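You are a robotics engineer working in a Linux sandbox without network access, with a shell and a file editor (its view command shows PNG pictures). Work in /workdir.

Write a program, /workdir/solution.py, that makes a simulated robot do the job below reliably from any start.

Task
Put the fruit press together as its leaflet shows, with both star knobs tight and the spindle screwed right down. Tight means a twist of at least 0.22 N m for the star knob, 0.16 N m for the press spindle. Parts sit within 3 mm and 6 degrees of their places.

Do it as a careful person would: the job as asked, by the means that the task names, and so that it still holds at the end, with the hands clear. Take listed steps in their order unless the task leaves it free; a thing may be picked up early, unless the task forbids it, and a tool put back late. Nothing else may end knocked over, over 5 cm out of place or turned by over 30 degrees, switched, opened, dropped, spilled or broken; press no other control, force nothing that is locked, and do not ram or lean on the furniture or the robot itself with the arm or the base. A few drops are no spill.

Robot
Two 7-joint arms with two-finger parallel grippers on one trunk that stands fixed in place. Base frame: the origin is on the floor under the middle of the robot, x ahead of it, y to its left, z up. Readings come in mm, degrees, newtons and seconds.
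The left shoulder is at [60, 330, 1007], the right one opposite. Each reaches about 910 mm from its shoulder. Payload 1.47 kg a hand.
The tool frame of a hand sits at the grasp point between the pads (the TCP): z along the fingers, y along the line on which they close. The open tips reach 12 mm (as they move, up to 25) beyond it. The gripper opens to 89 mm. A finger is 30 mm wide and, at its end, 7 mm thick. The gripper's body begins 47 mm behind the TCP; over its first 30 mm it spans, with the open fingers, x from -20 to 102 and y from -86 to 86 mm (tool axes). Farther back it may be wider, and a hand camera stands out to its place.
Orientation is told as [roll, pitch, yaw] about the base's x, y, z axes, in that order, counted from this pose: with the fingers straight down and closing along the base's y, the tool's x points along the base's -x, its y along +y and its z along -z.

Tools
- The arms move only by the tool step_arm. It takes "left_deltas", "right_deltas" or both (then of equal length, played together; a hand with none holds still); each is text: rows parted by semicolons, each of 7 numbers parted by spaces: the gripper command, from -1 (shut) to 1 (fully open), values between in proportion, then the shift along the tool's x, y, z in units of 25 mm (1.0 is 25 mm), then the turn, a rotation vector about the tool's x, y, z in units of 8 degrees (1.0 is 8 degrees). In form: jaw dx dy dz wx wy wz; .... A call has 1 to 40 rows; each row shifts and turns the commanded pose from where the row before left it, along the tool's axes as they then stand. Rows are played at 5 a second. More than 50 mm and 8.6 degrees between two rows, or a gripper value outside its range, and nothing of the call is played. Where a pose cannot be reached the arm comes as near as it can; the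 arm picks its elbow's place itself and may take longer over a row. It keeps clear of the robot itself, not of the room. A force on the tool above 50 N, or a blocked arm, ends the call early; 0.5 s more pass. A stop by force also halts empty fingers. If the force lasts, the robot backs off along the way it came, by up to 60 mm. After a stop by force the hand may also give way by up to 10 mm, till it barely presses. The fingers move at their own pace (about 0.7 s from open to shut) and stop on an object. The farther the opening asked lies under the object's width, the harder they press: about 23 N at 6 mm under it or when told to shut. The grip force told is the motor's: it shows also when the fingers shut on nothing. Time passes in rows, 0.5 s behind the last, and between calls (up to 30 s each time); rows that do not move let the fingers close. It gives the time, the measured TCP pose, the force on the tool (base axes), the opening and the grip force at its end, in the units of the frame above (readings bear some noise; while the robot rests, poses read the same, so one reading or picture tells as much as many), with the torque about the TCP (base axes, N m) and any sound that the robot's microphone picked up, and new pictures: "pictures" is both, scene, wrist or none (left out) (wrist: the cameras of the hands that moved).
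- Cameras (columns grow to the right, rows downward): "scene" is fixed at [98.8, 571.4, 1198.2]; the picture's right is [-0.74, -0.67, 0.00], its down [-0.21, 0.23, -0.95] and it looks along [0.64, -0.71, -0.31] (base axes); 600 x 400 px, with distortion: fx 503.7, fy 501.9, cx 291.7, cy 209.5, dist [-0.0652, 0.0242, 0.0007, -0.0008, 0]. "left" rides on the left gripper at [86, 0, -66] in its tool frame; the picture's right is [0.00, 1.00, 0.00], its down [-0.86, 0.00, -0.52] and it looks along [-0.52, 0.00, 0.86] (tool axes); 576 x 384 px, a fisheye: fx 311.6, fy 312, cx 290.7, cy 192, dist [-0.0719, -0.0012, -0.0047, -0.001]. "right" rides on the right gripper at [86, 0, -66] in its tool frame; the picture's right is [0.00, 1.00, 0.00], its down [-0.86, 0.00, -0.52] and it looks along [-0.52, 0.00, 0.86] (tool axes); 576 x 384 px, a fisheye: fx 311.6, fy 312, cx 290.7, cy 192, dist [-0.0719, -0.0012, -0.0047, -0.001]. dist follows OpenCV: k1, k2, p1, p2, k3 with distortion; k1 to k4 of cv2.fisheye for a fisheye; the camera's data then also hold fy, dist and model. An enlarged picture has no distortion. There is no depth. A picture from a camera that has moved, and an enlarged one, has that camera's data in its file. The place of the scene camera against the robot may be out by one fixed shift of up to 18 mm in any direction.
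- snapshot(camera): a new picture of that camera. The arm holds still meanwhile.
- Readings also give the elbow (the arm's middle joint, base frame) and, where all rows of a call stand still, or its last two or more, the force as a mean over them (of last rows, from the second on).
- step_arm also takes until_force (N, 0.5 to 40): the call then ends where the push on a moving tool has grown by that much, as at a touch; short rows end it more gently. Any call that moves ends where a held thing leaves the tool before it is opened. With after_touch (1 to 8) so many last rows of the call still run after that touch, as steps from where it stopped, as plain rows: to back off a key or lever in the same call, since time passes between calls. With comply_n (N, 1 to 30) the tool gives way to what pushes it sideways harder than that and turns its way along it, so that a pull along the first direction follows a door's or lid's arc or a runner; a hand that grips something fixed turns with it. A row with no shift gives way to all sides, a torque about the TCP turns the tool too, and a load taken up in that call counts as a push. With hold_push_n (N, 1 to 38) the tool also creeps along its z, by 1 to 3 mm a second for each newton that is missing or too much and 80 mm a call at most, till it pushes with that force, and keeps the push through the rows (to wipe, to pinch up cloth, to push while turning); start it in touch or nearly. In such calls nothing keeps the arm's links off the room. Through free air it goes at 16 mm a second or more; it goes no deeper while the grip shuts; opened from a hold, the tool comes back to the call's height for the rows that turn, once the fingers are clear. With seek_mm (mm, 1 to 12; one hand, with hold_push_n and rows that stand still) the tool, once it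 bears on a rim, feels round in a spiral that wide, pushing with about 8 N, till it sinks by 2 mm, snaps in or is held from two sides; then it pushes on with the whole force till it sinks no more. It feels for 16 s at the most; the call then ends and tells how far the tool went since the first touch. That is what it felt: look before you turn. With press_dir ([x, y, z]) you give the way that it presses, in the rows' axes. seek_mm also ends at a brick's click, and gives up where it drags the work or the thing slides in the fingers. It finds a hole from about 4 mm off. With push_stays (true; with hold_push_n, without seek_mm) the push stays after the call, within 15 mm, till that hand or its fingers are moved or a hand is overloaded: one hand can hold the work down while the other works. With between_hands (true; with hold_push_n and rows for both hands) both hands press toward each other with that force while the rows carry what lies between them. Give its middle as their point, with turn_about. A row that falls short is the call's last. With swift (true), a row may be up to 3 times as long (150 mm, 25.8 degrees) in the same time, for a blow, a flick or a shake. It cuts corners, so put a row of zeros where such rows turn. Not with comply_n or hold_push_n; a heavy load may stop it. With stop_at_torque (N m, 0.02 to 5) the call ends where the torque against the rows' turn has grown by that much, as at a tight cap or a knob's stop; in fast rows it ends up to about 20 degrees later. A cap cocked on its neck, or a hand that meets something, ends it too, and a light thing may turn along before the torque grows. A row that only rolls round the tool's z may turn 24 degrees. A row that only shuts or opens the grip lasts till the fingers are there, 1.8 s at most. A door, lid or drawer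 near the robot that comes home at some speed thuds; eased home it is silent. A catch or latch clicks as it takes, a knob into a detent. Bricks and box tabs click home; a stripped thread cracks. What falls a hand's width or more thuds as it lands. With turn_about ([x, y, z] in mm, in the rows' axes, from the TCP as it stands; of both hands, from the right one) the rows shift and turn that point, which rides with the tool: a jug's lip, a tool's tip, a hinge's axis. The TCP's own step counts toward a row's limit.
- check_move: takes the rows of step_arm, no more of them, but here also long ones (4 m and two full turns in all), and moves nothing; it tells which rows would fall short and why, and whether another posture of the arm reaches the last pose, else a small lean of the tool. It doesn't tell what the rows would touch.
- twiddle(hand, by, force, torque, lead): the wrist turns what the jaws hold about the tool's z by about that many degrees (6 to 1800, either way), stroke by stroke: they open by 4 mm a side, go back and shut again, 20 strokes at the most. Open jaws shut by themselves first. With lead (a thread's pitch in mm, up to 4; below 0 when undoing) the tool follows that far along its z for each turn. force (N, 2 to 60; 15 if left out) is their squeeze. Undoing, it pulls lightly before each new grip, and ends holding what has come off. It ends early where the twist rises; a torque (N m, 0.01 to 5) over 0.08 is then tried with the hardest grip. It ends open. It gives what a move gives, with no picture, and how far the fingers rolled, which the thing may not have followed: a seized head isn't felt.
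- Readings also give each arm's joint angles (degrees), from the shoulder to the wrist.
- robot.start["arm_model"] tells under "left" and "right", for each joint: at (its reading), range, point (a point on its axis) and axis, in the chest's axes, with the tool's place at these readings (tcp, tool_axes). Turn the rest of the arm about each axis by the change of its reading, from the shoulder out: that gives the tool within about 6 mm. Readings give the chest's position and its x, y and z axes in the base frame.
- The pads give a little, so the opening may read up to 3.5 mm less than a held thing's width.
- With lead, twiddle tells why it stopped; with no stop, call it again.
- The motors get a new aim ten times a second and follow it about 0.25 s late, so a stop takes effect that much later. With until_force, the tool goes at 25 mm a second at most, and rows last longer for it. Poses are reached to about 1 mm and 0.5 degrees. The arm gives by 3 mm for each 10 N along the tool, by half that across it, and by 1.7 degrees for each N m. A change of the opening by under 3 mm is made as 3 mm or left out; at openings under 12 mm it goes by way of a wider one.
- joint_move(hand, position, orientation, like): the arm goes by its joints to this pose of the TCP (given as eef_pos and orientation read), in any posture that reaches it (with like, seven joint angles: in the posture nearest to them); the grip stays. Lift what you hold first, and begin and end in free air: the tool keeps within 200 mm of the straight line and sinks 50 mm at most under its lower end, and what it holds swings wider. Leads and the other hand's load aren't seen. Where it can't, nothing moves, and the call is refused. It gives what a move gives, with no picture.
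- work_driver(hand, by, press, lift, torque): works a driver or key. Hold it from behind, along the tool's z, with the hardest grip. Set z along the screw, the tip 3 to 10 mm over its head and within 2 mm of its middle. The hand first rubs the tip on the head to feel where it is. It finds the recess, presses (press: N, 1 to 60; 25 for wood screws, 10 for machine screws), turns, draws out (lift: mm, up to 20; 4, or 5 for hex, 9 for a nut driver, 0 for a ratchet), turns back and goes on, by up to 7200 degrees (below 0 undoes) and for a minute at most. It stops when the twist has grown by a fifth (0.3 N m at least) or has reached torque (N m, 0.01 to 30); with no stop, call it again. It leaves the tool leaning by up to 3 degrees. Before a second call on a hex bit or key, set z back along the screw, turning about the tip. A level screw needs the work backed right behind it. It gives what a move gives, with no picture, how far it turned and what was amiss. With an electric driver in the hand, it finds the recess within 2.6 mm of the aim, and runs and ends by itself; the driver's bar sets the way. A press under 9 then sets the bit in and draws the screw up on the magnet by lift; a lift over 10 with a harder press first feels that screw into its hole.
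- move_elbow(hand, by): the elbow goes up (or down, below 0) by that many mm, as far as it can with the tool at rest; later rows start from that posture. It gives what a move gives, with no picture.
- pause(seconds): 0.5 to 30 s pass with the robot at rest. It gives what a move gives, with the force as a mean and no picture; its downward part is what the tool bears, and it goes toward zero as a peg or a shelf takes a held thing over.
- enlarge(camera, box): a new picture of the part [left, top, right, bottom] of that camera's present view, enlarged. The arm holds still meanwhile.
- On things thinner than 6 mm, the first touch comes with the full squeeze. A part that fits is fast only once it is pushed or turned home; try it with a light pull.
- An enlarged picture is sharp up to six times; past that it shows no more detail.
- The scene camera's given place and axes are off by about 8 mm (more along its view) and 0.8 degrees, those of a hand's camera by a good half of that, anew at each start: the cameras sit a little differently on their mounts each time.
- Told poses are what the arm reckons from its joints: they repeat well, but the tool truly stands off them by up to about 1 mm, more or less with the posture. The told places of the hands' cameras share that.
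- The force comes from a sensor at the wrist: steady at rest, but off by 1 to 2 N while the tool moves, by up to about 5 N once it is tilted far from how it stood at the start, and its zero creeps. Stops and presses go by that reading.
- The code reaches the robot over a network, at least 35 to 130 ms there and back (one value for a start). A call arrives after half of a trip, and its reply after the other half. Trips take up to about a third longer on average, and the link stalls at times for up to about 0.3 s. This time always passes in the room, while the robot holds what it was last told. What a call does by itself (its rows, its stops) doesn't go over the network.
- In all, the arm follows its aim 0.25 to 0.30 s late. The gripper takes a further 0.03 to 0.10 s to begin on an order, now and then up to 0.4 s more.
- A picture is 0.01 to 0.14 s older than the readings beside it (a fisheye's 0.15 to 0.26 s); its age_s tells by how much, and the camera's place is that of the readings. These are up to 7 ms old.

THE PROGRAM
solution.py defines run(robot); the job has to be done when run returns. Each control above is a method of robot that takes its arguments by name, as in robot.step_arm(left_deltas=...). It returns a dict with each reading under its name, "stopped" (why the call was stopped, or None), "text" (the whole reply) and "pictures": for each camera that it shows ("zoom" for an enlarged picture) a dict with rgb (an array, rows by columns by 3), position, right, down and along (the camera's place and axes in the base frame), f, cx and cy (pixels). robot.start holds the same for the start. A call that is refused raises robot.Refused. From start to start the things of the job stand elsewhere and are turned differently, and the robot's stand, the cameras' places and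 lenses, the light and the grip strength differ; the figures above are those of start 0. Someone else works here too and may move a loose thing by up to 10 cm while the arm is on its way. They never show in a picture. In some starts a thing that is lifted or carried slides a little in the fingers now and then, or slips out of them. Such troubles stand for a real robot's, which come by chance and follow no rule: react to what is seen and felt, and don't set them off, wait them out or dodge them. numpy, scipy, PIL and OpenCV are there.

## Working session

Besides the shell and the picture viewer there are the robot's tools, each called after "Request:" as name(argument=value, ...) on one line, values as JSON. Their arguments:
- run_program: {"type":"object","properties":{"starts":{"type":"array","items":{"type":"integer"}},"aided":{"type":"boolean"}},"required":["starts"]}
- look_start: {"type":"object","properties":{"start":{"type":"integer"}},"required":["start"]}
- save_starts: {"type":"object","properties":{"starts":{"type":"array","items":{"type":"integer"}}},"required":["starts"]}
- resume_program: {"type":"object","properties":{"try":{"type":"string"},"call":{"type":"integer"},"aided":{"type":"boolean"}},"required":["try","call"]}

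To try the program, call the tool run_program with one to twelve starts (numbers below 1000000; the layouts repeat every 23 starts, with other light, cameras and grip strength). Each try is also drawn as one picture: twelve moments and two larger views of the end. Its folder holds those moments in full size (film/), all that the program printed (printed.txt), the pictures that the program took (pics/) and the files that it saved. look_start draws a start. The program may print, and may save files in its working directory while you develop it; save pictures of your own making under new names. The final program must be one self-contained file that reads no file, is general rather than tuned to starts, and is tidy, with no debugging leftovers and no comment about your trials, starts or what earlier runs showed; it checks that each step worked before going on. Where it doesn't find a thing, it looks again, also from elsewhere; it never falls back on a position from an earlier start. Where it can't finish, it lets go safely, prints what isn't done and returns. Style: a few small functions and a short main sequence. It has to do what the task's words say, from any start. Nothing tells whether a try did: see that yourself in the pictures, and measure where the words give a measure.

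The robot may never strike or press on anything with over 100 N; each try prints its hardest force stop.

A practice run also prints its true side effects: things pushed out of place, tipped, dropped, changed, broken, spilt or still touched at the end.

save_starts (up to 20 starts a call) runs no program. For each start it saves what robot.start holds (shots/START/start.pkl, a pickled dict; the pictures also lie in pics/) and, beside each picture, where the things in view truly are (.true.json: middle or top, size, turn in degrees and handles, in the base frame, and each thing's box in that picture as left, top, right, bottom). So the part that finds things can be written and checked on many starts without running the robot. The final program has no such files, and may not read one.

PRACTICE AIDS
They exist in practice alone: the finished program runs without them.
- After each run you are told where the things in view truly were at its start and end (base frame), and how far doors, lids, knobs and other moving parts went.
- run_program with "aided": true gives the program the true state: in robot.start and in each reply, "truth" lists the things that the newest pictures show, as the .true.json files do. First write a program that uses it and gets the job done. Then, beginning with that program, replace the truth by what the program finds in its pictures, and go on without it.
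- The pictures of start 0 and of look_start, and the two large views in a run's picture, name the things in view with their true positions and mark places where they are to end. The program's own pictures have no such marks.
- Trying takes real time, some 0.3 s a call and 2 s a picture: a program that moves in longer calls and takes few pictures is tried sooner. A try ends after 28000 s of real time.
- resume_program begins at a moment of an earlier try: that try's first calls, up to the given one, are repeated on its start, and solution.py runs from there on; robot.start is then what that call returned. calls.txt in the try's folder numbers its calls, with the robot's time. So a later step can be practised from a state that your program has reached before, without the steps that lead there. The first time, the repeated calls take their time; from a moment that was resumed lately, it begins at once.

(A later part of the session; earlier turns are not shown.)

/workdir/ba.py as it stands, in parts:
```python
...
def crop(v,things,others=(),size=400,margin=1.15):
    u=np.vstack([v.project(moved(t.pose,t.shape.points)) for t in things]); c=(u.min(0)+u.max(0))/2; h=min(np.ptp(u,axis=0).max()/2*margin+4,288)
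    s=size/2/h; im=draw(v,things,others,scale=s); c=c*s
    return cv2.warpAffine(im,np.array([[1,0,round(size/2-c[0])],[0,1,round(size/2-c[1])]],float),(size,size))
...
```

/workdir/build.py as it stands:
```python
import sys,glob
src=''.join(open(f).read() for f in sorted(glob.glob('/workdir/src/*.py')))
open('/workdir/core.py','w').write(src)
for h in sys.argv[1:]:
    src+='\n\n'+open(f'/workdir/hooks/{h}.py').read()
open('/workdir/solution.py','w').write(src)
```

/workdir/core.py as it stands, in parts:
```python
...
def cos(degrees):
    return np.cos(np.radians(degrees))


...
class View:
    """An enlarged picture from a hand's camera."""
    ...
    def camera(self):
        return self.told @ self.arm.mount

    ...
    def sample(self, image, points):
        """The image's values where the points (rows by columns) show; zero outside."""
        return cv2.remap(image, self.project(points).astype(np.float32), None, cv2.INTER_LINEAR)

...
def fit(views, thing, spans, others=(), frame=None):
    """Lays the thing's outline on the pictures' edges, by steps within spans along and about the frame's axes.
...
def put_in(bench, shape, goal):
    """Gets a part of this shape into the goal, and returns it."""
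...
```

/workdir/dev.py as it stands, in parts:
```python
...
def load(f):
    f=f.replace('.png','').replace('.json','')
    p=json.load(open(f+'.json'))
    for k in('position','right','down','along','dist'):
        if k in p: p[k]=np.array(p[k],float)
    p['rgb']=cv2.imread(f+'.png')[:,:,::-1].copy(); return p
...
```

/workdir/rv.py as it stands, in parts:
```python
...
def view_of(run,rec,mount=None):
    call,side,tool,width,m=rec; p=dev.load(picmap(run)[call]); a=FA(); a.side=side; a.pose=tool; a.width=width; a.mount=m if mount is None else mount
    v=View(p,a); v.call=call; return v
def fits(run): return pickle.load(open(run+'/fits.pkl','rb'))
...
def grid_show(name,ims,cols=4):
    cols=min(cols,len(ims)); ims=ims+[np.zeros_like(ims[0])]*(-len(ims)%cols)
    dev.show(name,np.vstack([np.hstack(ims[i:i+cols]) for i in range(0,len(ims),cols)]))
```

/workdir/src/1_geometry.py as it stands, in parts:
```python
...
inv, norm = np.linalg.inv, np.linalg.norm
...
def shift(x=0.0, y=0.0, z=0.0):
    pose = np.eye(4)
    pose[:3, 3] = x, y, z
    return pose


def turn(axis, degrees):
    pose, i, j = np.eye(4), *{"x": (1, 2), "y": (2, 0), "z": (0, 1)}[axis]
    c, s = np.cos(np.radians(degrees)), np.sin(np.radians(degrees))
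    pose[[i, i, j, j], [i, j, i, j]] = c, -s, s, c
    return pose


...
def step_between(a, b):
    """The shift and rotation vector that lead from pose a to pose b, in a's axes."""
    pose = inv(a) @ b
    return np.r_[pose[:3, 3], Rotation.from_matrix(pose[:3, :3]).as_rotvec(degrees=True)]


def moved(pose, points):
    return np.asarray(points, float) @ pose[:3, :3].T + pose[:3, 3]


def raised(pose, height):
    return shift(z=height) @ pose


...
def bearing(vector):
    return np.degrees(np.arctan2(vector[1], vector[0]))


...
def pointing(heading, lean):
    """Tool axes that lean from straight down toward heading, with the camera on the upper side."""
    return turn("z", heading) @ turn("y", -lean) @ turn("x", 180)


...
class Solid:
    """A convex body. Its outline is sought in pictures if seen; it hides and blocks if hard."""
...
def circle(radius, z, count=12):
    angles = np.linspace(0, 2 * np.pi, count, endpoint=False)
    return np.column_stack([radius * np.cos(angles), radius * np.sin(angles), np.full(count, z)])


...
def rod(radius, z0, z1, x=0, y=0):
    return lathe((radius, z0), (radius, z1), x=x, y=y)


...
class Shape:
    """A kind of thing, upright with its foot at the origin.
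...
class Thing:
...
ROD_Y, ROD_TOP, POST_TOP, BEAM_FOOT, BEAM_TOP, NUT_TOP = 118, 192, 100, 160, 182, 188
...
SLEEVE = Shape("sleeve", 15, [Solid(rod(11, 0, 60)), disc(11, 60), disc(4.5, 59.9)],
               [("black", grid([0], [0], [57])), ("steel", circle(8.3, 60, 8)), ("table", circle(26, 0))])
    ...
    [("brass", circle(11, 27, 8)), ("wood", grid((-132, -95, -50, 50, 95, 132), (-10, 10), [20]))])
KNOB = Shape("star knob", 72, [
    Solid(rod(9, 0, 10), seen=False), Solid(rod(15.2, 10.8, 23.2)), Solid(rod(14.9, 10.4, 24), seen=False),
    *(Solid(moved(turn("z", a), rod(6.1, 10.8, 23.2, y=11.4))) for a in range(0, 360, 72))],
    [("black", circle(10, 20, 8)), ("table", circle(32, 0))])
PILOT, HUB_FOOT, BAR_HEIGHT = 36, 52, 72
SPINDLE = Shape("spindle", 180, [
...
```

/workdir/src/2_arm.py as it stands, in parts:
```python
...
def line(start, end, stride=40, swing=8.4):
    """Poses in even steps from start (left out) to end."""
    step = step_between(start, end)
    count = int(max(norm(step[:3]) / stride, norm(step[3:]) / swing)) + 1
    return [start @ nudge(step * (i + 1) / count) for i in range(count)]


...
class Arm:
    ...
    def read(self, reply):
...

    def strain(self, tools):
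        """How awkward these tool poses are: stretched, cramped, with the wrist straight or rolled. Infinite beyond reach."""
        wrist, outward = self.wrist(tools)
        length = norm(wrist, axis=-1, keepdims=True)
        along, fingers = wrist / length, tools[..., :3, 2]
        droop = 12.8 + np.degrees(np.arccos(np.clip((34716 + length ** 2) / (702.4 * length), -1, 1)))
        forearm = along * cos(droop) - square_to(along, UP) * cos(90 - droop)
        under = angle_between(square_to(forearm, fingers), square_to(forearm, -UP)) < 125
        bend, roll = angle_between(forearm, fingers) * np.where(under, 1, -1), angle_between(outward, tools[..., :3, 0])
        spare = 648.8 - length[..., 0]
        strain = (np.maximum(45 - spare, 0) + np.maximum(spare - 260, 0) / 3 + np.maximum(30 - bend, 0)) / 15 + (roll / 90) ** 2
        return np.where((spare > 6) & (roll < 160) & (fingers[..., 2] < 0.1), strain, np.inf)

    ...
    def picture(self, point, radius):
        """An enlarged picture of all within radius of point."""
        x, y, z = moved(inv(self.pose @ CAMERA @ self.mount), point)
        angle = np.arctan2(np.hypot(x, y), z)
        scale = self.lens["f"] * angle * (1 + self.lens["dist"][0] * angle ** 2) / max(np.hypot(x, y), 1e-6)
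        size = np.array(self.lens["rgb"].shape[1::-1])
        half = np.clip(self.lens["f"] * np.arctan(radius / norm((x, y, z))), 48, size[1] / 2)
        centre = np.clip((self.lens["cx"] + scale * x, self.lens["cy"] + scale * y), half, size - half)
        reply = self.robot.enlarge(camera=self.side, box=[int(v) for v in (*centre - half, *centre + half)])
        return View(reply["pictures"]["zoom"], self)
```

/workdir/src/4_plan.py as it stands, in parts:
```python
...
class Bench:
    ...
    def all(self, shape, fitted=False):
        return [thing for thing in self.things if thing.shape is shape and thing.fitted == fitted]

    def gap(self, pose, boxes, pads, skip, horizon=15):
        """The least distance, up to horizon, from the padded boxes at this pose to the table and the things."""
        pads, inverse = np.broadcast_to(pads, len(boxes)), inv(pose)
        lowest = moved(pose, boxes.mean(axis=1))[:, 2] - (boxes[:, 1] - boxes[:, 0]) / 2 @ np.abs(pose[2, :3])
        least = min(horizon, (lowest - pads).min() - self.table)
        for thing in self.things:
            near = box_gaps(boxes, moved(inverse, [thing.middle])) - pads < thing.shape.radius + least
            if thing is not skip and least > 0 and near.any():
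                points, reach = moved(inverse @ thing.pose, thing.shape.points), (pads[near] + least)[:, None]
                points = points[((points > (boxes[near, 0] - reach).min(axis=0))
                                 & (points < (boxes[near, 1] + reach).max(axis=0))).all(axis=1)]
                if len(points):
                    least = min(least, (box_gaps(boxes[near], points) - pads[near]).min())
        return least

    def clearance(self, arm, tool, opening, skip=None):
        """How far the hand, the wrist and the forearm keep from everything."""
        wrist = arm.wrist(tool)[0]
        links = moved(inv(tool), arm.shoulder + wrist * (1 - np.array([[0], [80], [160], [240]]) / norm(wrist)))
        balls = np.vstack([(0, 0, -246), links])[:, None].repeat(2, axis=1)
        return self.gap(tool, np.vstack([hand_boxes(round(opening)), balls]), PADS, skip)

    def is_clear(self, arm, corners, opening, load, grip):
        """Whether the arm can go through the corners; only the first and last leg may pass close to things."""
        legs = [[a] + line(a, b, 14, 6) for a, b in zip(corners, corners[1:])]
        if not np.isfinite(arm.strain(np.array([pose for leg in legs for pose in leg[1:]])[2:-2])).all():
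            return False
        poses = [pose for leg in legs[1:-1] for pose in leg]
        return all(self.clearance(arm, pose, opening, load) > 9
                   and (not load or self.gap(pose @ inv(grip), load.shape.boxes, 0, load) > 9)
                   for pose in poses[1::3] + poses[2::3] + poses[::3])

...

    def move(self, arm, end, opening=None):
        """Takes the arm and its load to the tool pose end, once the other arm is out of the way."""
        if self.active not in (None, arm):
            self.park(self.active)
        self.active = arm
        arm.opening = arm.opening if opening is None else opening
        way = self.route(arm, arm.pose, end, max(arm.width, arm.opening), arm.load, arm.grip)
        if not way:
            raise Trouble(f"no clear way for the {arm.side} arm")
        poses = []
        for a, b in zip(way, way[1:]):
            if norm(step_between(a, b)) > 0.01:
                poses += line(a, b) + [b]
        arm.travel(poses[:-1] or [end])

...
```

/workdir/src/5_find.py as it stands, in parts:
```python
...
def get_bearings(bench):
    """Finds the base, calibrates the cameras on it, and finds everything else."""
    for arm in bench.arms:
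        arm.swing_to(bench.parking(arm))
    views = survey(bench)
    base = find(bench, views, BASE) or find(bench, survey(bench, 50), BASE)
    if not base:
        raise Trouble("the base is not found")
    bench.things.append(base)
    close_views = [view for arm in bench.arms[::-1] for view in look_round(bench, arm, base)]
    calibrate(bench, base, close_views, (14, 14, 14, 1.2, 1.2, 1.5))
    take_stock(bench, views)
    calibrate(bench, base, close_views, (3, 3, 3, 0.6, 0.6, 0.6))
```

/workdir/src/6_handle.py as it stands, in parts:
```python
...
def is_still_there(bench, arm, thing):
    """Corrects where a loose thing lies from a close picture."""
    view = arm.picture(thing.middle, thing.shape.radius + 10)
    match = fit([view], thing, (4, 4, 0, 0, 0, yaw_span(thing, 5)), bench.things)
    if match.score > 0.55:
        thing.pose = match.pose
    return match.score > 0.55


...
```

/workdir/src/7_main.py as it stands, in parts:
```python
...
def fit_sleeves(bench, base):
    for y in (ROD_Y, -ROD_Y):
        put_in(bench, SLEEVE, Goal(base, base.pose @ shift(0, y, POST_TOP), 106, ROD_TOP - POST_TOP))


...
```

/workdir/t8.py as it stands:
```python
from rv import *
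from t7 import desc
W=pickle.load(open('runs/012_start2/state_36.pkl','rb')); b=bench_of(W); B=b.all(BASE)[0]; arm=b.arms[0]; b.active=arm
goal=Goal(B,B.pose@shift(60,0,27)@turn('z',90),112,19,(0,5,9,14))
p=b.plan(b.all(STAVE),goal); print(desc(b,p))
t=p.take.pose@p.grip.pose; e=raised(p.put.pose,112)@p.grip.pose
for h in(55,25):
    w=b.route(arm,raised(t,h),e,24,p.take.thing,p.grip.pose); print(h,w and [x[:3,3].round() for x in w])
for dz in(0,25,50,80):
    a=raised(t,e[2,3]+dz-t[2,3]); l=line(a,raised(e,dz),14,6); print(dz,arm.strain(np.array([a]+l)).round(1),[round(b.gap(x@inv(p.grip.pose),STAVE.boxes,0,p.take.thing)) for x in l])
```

```bash
cd /workdir && python - <<'E'
p='src/4_plan.py'; s=open(p).read()
a=s.index("    def is_clear("); b=s.index("    def move(")
s=s[:a]+'''    def is_clear(self, arm, poses, opening, load, grip, slack):
        return (np.isfinite(arm.strain(np.array(poses[1:]), slack)).all()
                and all(self.clearance(arm, pose, opening, load) > 9 - slack
                        and (not load or self.gap(pose @ inv(grip), load.shape.boxes, 0, load) > 9 - slack)
                        for pose in poses[::-3] + poses[-2::-3] + poses[-3::-3]))

    def route(self, arm, start, end, opening, load=None, grip=None, slack=0):
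        """The corners of a short clear way that rises straight from start and sinks straight to end, or None."""
        def column(pose):
            rise = (raised(pose, height) for height in (0, 20, 45, 70, 95, 125, 160, 200, 250))
            return [next(rise), *itertools.takewhile(lambda above: np.isfinite(arm.strain(above, slack)), rise)]

        def length(a, b):
            step = step_between(a, b)
            return max(norm(step[:3]), 5 * norm(step[3:])) + 40 * (norm(step) > 1)

        first, last = column(start), column(end)
        fronts = [shift(min(600 - pose[0, 3], -50)) @ pose for pose in (start, end)]
        between = (fronts[0][:3, 3] + fronts[1][:3, 3]) / 2
        fronts.append(shift(*between) @ pointing(bearing(between - arm.shoulder), 25))
        corners = first + [raised(pose, self.table + z - pose[2, 3]) for pose in fronts for z in (200, 270, 330)] + last
        left = [length(corner, end) for corner in corners]
        queue, reached = [(length(start, pose) + left[i], [i]) for i, pose in enumerate(first)], set()
        while queue:
            queue.sort(reverse=True)
            total, way = queue.pop()
            a, b = corners[way[-2:][0]], corners[way[-1]]
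            if way[-1] not in reached and self.is_clear(arm, [a] + line(a, b, 14, 6), opening, load, grip, slack):
                if way[-1] >= len(corners) - len(last):
                    return [start, *(corners[i] for i in way), end]
                reached.add(way[-1])
                queue += [(total - left[way[-1]] + length(b, corners[i]) + left[i], way + [i])
                          for i in range(len(first), len(corners)) if i not in reached]
        return None

'''+s[b:]
s=s.replace('''        way = self.route(arm, arm.pose, end, max(arm.width, arm.opening), arm.load, arm.grip)
''','''        trip = arm, arm.pose, end, max(arm.width, arm.opening), arm.load, arm.grip
        way = self.route(*trip, slack=1) or self.route(*trip, slack=5)
''')
s=s.replace("if norm(step_between(a, b)) > 0.01:","if norm(step_between(a, b)) > 1:")
open(p,'w').write(s)
p='src/2_arm.py'; s=open(p).read()
s=s.replace("def strain(self, tools):","def strain(self, tools, slack=0):").replace("(spare > 6) & (roll < 160)","(spare > 6 - slack) & (roll < 160 + slack)")
s=s.replace("np.arctan(radius / norm((x, y, z))), 48,","np.arctan(max(radius, 56) / norm((x, y, z))), 48,")
open(p,'w').write(s)
p='src/1_geometry.py'; s=open(p).read()
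a=s.index("KNOB = Shape("); b=s.index('              [("black", circle(10, 20, 8))') if '              [("black", circle(10, 20, 8))' in s else s.index('    [("black", circle(10, 20, 8))')
s=s[:a]+'''KNOB = Shape("star knob", 72, [
    Solid(rod(9, 0, 10), seen=False), Solid(rod(15, 10.8, 23.2), hard=False), Solid(rod(14.7, 10.3, 23.7), seen=False),
    *(Solid(moved(turn("z", a), rod(6.3, 10.8, 23.2, y=11.3)), hard=False) for a in range(0, 360, 72)),
    *(Solid(moved(turn("z", a), rod(6, 10.3, 23.7, y=11.3)), seen=False) for a in range(0, 360, 72))],
'''+s[b:]
open(p,'w').write(s)
p='src/5_find.py'; s=open(p).read()
s=s.replace('''    bench.things.append(base)
''','''    base.pose = base.pose @ turn("z", 180 * (base.pose[0, 0] < 0))
    bench.things.append(base)
''')
open(p,'w').write(s)
p='src/7_main.py'; s=open(p).read()
s=s.replace('''    for y in (ROD_Y, -ROD_Y):
        put_in(bench, SLEEVE''','''    for y in (-ROD_Y, ROD_Y):
        put_in(bench, SLEEVE''')
open(p,'w').write(s)
E
python build.py spy full; python t8.py | head -3; time python t7.py | grep -v "^-\?[3]0 .*total"; python - <<'E'
from rv import *
for c in (84,92,100):
  f=[f for f in fits('runs/012_start7') if f['views'][0][0]==c][0]; v=view_of('runs/012_start7',f['views'][0])
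  for k in (1,.58):
    p=dict(rgb=cv2.resize(v.rgb,None,fx=k,fy=k,interpolation=cv2.INTER_AREA),f=v.f*k,cx=(v.centre[0]+.5)*k-.5,cy=(v.centre[1]+.5)*k-.5,position=v.told[:3,3],right=v.told[:3,0],down=v.told[:3,1],along=v.told[:3,2])
    m=fit([View(p,v.arm)],Thing(KNOB,f['before']),f['spans']); print(k,m.pose[:3,3],m.score)
E
```

```text
r w24 lean35 corner(  -0  -3  89) take( 706  110 h  -0 c2.3 gap1.9) put(h  -0 c0.8 gap15.0 z766) total 6.6
55 [array([701., 110., 918.]), array([701., 110., 918.]), array([ 600.,    5., 1009.]), array([ 780., -100.,  996.]), array([ 780., -100.,  996.])]
25 [array([701., 110., 888.]), array([701., 110., 888.]), array([600.,   5., 939.]), array([ 780., -100.,  996.]), array([ 780., -100.,  996.])]
start 0 [ 725.9 -200.4  740. ]
-60    r w10 lean10 corner( -17   0  78) take( 634   10 h  90 c0.8 gap12.6) put(h  30 c1.4 gap8.9 z767) total 3.4 0.3s
60     r w10 lean20 corner( -10   0  84) take( 634   86 h  90 c1.0 gap7.9) put(h -30 c2.5 gap3.1 z767) total 5.8 0.5s
spind  r w28 lean30 corner( -12   0  54) take( 653 -471 h -78 c1.0 gap15.0) put(h  45 c0.5 gap15.0 z892) total 1.6 0.2s
start 4 [724.81  -0.7  740.  ]
-60    l w24 lean35 corner(  -0  -3  89) take( 706  210 h  -0 c3.5 gap1.9) put(h -60 c1.8 gap15.0 z767) total 9.9 0.2s
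60     l w10 lean20 corner(  -6   0  84) take( 634  248 h -90 c1.2 gap13.7) put(h -30 c2.0 gap5.7 z767) total 6.0 0.6s
spind  r w28 lean30 corner( -12   0  54) take( 651 -270 h  90 c1.4 gap15.0) put(h  60 c0.5 gap15.0 z892) total 2.0 0.1s
start 3 [ 725.71 -150.14  740.  ]
-60    r w10 lean20 corner( -10   0  84) take( 634   98 h  90 c1.0 gap7.9) put(h  30 c1.3 gap3.2 z767) total 4.6 0.2s
60     r w24 lean35 corner(  -0  -3  89) take( 706   60 h  -0 c2.3 gap1.9) put(h  60 c0.6 gap15.0 z767) total 6.4 0.3s
spind  NONE 0.2s
start 5 [ 724.95 -200.25  740.  ]
-60    r w10 lean10 corner( -17   0  78) take( 634   10 h  90 c0.8 gap12.6) put(h  30 c1.3 gap8.9 z767) total 3.3 0.3s
60     r w10 lean20 corner( -10   0  84) take( 634   86 h  90 c1.0 gap7.9) put(h -30 c2.4 gap3.1 z767) total 5.7 0.5s
spind  NONE 0.2s
start 6 [ 725.42 -100.62  740.  ]
-60    r w10 lean20 corner( -10   0  84) take( 634  110 h  90 c1.4 gap7.9) put(h  30 c1.3 gap3.2 z767) total 5.0 0.2s
60     r w24 lean35 corner(  -0  -3  89) take( 634  148 h  -0 c2.4 gap1.9) put(h  60 c0.6 gap15.0 z767) total 6.4 0.2s
spind  r w28 lean55 corner(  -0 -10  34) take( 607 -461 h -91 c1.2 gap7.2) put(h  45 c1.9 gap4.3 z892) total 4.9 0.2s
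start 4 [724.81 -50.7  740.  ]
-60    l w24 lean45 corner(  -0  -3  89) take( 706  312 h  -0 c4.4 gap3.1) put(h -60 c1.0 gap15.0 z767) total 10.5 0.4s
60     l w10 lean20 corner(  -6   0  84) take( 706  160 h -90 c1.1 gap13.7) put(h -30 c3.2 gap5.7 z767) total 7.1 0.9s
spind  r w28 lean30 corner( -12   0  54) take( 651 -320 h  90 c1.5 gap15.0) put(h  60 c0.5 gap15.0 z892) total 2.1 0.2s
1 [ 582.58 -351.78  739.35] 0.45128741338970396
0.58 [ 582.63 -351.74  739.35] 0.586176016496621
1 [ 582.05 -351.79  739.31] 0.45423509344473695
0.58 [ 582.14 -351.76  739.31] 0.600716785097213
1 [ 581.95 -351.93  739.31] 0.4589349067470164
0.58 [ 582.02 -351.9   739.31] 0.5862838192958044
real	0m38.034s
user	0m38.069s
sys	0m0.124s
```

```bash
cd /workdir && python - <<'E'
p='src/4_plan.py'; s=open(p).read()
s=s.replace("way = self.route(*trip, slack=1) or self.route(*trip, slack=5)","way = self.route(*trip, slack=-7) or self.route(*trip, slack=1) or self.route(*trip, slack=5)")
s=s.replace("horizon=15","horizon=17")
open(p,'w').write(s)
E
python build.py spy full; cat > t8.py <<'E'
from rv import *
ims=[]
for c in (84,92):
  f=[f for f in fits('runs/012_start7') if f['views'][0][0]==c][0]; v=view_of('runs/012_start7',f['views'][0])
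  m=fit([v],Thing(KNOB,f['before']),f['spans']); t=Thing(KNOB,m.pose)
  if c==84: ims.append(crop(v,[t],size=500,margin=1.1))
  # radial profile at z=17
  th=np.radians(np.arange(0,360,2.)); r=np.arange(12,21,.05)
  P=np.dstack([np.outer(np.cos(th),r),np.outer(np.sin(th),r),np.full((len(th),len(r)),21.)])
  g=v.sample(v.rgb.astype(np.float32).mean(2),moved(t.pose,P)); e=r[:-1][np.diff(cv2.GaussianBlur(g,(0,1),3),axis=1).argmax(1)]
  print(e.reshape(5,36).mean(0)[::2].round(1)); print(e.reshape(5,36).max(1),e.reshape(5,36).min(1), moved(inv(t.pose),v.camera[:3,3]))
grid_show('f',ims)
E
python t8.py
```

```text
[16.5 17.  17.6 17.9 18.1 18.1 17.9 17.5 17.1 16.5 15.9 15.4 15.  14.8 14.8 15.  15.4 15.9]
[18.5 18.3 18.  18.2 18.3] [14.8  14.55 14.4  15.05 14.75] [ -6.32 -29.8  194.09]
[16.5 17.  17.5 17.8 18.1 18.1 17.8 17.5 17.1 16.5 15.9 15.3 15.  14.8 14.8 15.  15.3 15.9]
[18.45 18.3  18.   18.15 18.15] [14.75 14.6  14.45 14.9  14.7 ] [ -6.02 -30.28 194.55]
```

View /workdir/tmp/f.png

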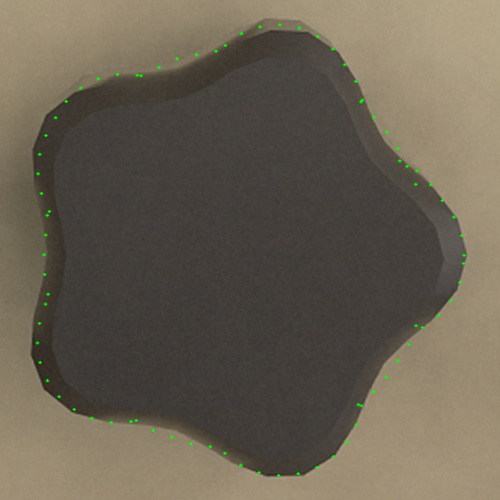

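```bash
cd /workdir && python - <<'E'
p='src/1_geometry.py'; s=open(p).read()
a=s.index("KNOB = Shape("); b=s.index('    [("black", circle(10, 20, 8))')
s=s[:a]+'''LOBE = [(r * cos(a + 90), r * cos(a)) for a in range(-36, 37, 6) for r in (0, 16.35 + 1.65 * cos(5 * a))]
KNOB = Shape("star knob", 72, [Solid(rod(9, 0, 10), seen=False), Solid(rod(14.3, 10.5, 24), seen=False)] + [
    Solid(moved(turn("z", a), [(scale * x, scale * y, z) for x, y in LOBE for z in heights]), seen=not hard, hard=hard)
    for a in range(0, 360, 72) for scale, heights, hard in ((1, (11.5, 22), False), (0.98, (11, 22.5), True))],
'''+s[b:]
open(p,'w').write(s)
E
python build.py spy full; python - <<'E'
from rv import *
for c in (84,92,100):
  f=[f for f in fits('runs/012_start7') if f['views'][0][0]==c][0]; v=view_of('runs/012_start7',f['views'][0])
  for k in (1,.58):
    p=dict(rgb=cv2.resize(v.rgb,None,fx=k,fy=k,interpolation=cv2.INTER_AREA),f=v.f*k,cx=(v.centre[0]+.5)*k-.5,cy=(v.centre[1]+.5)*k-.5,position=v.told[:3,3],right=v.told[:3,0],down=v.told[:3,1],along=v.told[:3,2])
    m=fit([View(p,v.arm)],Thing(KNOB,f['before']),f['spans']); print(k,m.pose[:3,3],m.score)
E
```

```text
1 [ 582.81 -351.72  739.35] 0.5281863423934164
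0.58 [ 582.82 -351.72  739.35] 0.7504396565362482
1 [ 582.28 -351.75  739.31] 0.5734864584139614
0.58 [ 582.26 -351.76  739.31] 0.7142213886066513
1 [ 582.11 -351.94  739.31] 0.5914819866711596
0.58 [ 582.11 -351.95  739.31] 0.7712827121800878
```

```bash
cd /workdir && sed -i 's/max(radius, 56)/max(radius, 64)/' src/2_arm.py && sed -i 's/match.score > 0.55/match.score > 0.45/g' src/6_handle.py && python build.py spy full; python -c "import solution"
```

```text
(no output)
```

Request:
run_program(starts=[0,2,7,8], aided=true)

```text
start 0: the program ran to its end; ended at 413 s after 207 calls; force stops 0; side effects: press knob is still touched; picture: runs/013_start0/film.png
truly, at the start (base frame, mm): basket stave middle [634.0, 200.0, 796.0], turned -90.0 degrees; basket stave middle [634.0, 162.0, 796.0], turned -90.0 degrees; basket stave middle [634.0, 124.0, 796.0], turned -90.0 degrees; basket stave middle [634.0, 86.0, 796.0], turned -90.0 degrees; basket stave middle [634.0, 48.0, 796.0], turned -90.0 degrees; basket stave middle [634.0, 10.0, 796.0], turned -90.0 degrees; basket stave middle [706.0, 200.0, 796.0], turned -90.0 degrees; basket stave middle [706.0, 162.0, 796.0], turned -90.0 degrees; basket stave middle [706.0, 124.0, 796.0], turned -90.0 degrees; basket stave middle [706.0, 86.0, 796.0], turned -90.0 degrees; basket stave middle [706.0, 48.0, 796.0], turned -90.0 degrees; basket stave middle [706.0, 10.0, 796.0], turned -90.0 degrees; basket hoop middle [765.0, -576.0, 749.0], turned 96.0 degrees; pressing plate middle [857.0, 110.0, 782.0], turned -90.0 degrees; press crossbeam middle [540.0, -156.0, 754.0], turned 87.0 degrees; spacer sleeve middle [614.0, -167.0, 770.0], turned 116.0 degrees
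truly, at the end (base frame, mm): basket stave middle [634.0, 200.0, 796.0], turned -90.0 degrees; basket stave middle [634.0, 162.0, 796.0], turned -90.0 degrees; basket stave middle [634.0, 124.0, 796.0], turned -90.0 degrees; basket stave middle [634.0, 86.0, 796.0], turned -90.0 degrees; basket stave middle [634.0, 48.0, 796.0], turned -90.0 degrees; basket stave middle [634.0, 10.0, 796.0], turned -90.0 degrees; basket stave middle [706.0, 200.0, 796.0], turned -90.0 degrees; basket stave middle [706.0, 162.0, 796.0], turned -90.0 degrees; basket stave middle [706.0, 124.0, 796.0], turned -90.0 degrees; basket stave middle [706.0, 86.0, 796.0], turned -90.0 degrees; basket stave middle [706.0, 48.0, 796.0], turned -90.0 degrees; basket stave middle [706.0, 10.0, 796.0], turned -90.0 degrees; basket hoop middle [765.0, -576.0, 749.0], turned 96.0 degrees; pressing plate middle [857.0, 110.0, 782.0], turned -90.0 degrees; press crossbeam middle [725.0, -201.0, 914.0], turned 90.0 degrees; spacer sleeve middle [725.0, -318.0, 870.0], turned 86.0 degrees
FAIL Trouble('no clear way for the right arm')

start 2: the program ran to its end; ended at 69 s after 42 calls; force stops 0; side effects: press stave is still touched; picture: runs/013_start2/film.png
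truly, at the start (base frame, mm): basket stave middle [634.0, 300.0, 796.0], turned -90.0 degrees; basket stave middle [634.0, 262.0, 796.0], turned -90.0 degrees; basket stave middle [634.0, 224.0, 796.0], turned -90.0 degrees; basket stave middle [634.0, 186.0, 796.0], turned -90.0 degrees; basket stave middle [634.0, 148.0, 796.0], turned -90.0 degrees; basket stave middle [634.0, 110.0, 796.0], turned -90.0 degrees; basket stave middle [706.0, 300.0, 796.0], turned -90.0 degrees; basket stave middle [706.0, 262.0, 796.0], turned -90.0 degrees; basket stave middle [706.0, 224.0, 796.0], turned -90.0 degrees; basket stave middle [706.0, 186.0, 796.0], turned -90.0 degrees; basket stave middle [706.0, 148.0, 796.0], turned -90.0 degrees; basket stave middle [706.0, 110.0, 796.0], turned -90.0 degrees; basket hoop middle [786.0, -358.0, 749.0], turned 160.0 degrees; pressing plate middle [884.0, 251.0, 782.0], turned -135.0 degrees; press crossbeam middle [545.0, -54.0, 754.0], turned -98.0 degrees; spacer sleeve middle [523.0, 122.0, 770.0], turned 20.0 degrees
truly, at the end (base frame, mm): basket stave middle [634.0, 300.0, 796.0], turned -90.0 degrees; basket stave middle [634.0, 262.0, 796.0], turned -90.0 degrees; basket stave middle [634.0, 224.0, 796.0], turned -90.0 degrees; basket stave middle [634.0, 186.0, 796.0], turned -90.0 degrees; basket stave middle [634.0, 148.0, 796.0], turned -90.0 degrees; basket stave middle [634.0, 110.0, 796.0], turned -90.0 degrees; basket stave middle [706.0, 300.0, 796.0], turned -90.0 degrees; basket stave middle [706.0, 262.0, 796.0], turned -90.0 degrees; basket stave middle [706.0, 224.0, 796.0], turned -90.0 degrees; basket stave middle [706.0, 186.0, 796.0], turned -90.0 degrees; basket stave middle [706.0, 148.0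, 796.0], turned -90.0 degrees; basket stave middle [706.0, 109.0, 821.0], turned -90.0 degrees; basket hoop middle [786.0, -358.0, 749.0], turned 160.0 degrees; pressing plate middle [884.0, 251.0, 782.0], turned -135.0 degrees; press crossbeam middle [545.0, -54.0, 754.0], turned -98.0 degrees; spacer sleeve middle [523.0, 122.0, 770.0], turned 20.0 degrees
FAIL Trouble('no clear way for the right arm')

start 7: the program ran to its end; ended at 164 s after 88 calls; force stops 0; side effects: press knob is still touched; picture: runs/013_start7/film.png
truly, at the start (base frame, mm): basket stave middle [634.0, 250.0, 796.0], turned -90.0 degrees; basket stave middle [634.0, 212.0, 796.0], turned -90.0 degrees; basket stave middle [634.0, 174.0, 796.0], turned -90.0 degrees; basket stave middle [634.0, 136.0, 796.0], turned -90.0 degrees; basket stave middle [634.0, 98.0, 796.0], turned -90.0 degrees; basket stave middle [634.0, 60.0, 796.0], turned -90.0 degrees; basket stave middle [706.0, 250.0, 796.0], turned -90.0 degrees; basket stave middle [706.0, 212.0, 796.0], turned -90.0 degrees; basket stave middle [706.0, 174.0, 796.0], turned -90.0 degrees; basket stave middle [706.0, 136.0, 796.0], turned -90.0 degrees; basket stave middle [706.0, 98.0, 796.0], turned -90.0 degrees; basket stave middle [706.0, 60.0, 796.0], turned -90.0 degrees; basket hoop middle [798.0, -435.0, 749.0], turned 159.0 degrees; pressing plate middle [907.0, 159.0, 782.0], turned -75.0 degrees; press crossbeam middle [540.0, -145.0, 754.0], turned 99.0 degrees; spacer sleeve middle [552.0, 87.0, 770.0], turned -52.0 degrees
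truly, at the end (base frame, mm): basket stave middle [634.0, 250.0, 796.0], turned -90.0 degrees; basket stave middle [634.0, 212.0, 796.0], turned -90.0 degrees; basket stave middle [634.0, 174.0, 796.0], turned -90.0 degrees; basket stave middle [634.0, 136.0, 796.0], turned -90.0 degrees; basket stave middle [634.0, 98.0, 796.0], turned -90.0 degrees; basket stave middle [634.0, 60.0, 796.0], turned -90.0 degrees; basket stave middle [706.0, 250.0, 796.0], turned -90.0 degrees; basket stave middle [706.0, 212.0, 796.0], turned -90.0 degrees; basket stave middle [706.0, 174.0, 796.0], turned -90.0 degrees; basket stave middle [706.0, 136.0, 796.0], turned -90.0 degrees; basket stave middle [706.0, 98.0, 796.0], turned -90.0 degrees; basket stave middle [706.0, 60.0, 796.0], turned -90.0 degrees; basket hoop middle [798.0, -435.0, 749.0], turned 159.0 degrees; pressing plate middle [907.0, 159.0, 782.0], turned -75.0 degrees; press crossbeam middle [725.0, -151.0, 914.0], turned 90.0 degrees; spacer sleeve middle [725.0, -32.0, 870.0], turned -52.0 degrees
FAIL Trouble('no clear way for the right arm')

start 8: the program ran to its end; ended at 70 s after 42 calls; force stops 0; side effects: press stave is still touched; picture: runs/013_start8/film.png
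truly, at the start (base frame, mm): basket stave middle [634.0, 350.0, 796.0], turned -90.0 degrees; basket stave middle [634.0, 312.0, 796.0], turned -90.0 degrees; basket stave middle [634.0, 274.0, 796.0], turned -90.0 degrees; basket stave middle [634.0, 236.0, 796.0], turned -90.0 degrees; basket stave middle [634.0, 198.0, 796.0], turned -90.0 degrees; basket stave middle [634.0, 160.0, 796.0], turned -90.0 degrees; basket stave middle [706.0, 350.0, 796.0], turned -90.0 degrees; basket stave middle [706.0, 312.0, 796.0], turned -90.0 degrees; basket stave middle [706.0, 274.0, 796.0], turned -90.0 degrees; basket stave middle [706.0, 236.0, 796.0], turned -90.0 degrees; basket stave middle [706.0, 198.0, 796.0], turned -90.0 degrees; basket stave middle [706.0, 160.0, 796.0], turned -90.0 degrees; basket hoop middle [782.0, -359.0, 749.0], turned 4.0 degrees; pressing plate middle [837.0, 311.0, 782.0], turned -149.0 degrees; press crossbeam middle [565.0, -26.0, 754.0], turned -93.0 degrees; spacer sleeve middle [506.0, -88.0, 770.0], turned 67.0 degrees
truly, at the end (base frame, mm): basket stave middle [634.0, 350.0, 796.0], turned -90.0 degrees; basket stave middle [634.0, 312.0, 796.0], turned -90.0 degrees; basket stave middle [634.0, 274.0, 796.0], turned -90.0 degrees; basket stave middle [634.0, 236.0, 796.0], turned -90.0 degrees; basket stave middle [634.0, 198.0, 796.0], turned -90.0 degrees; basket stave middle [634.0, 159.0, 821.0], turned -90.0 degrees; basket stave middle [706.0, 350.0, 796.0], turned -90.0 degrees; basket stave middle [706.0, 312.0, 796.0], turned -90.0 degrees; basket stave middle [706.0, 274.0, 796.0], turned -90.0 degrees; basket stave middle [706.0, 236.0, 796.0], turned -90.0 degrees; basket stave middle [706.0, 198.0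, 796.0], turned -90.0 degrees; basket stave middle [706.0, 160.0, 796.0], turned -90.0 degrees; basket hoop middle [782.0, -359.0, 749.0], turned 4.0 degrees; pressing plate middle [837.0, 311.0, 782.0], turned -149.0 degrees; press crossbeam middle [565.0, -26.0, 754.0], turned -93.0 degrees; spacer sleeve middle [506.0, -88.0, 770.0], turned 67.0 degrees
FAIL Trouble('no clear way for the right arm')
```

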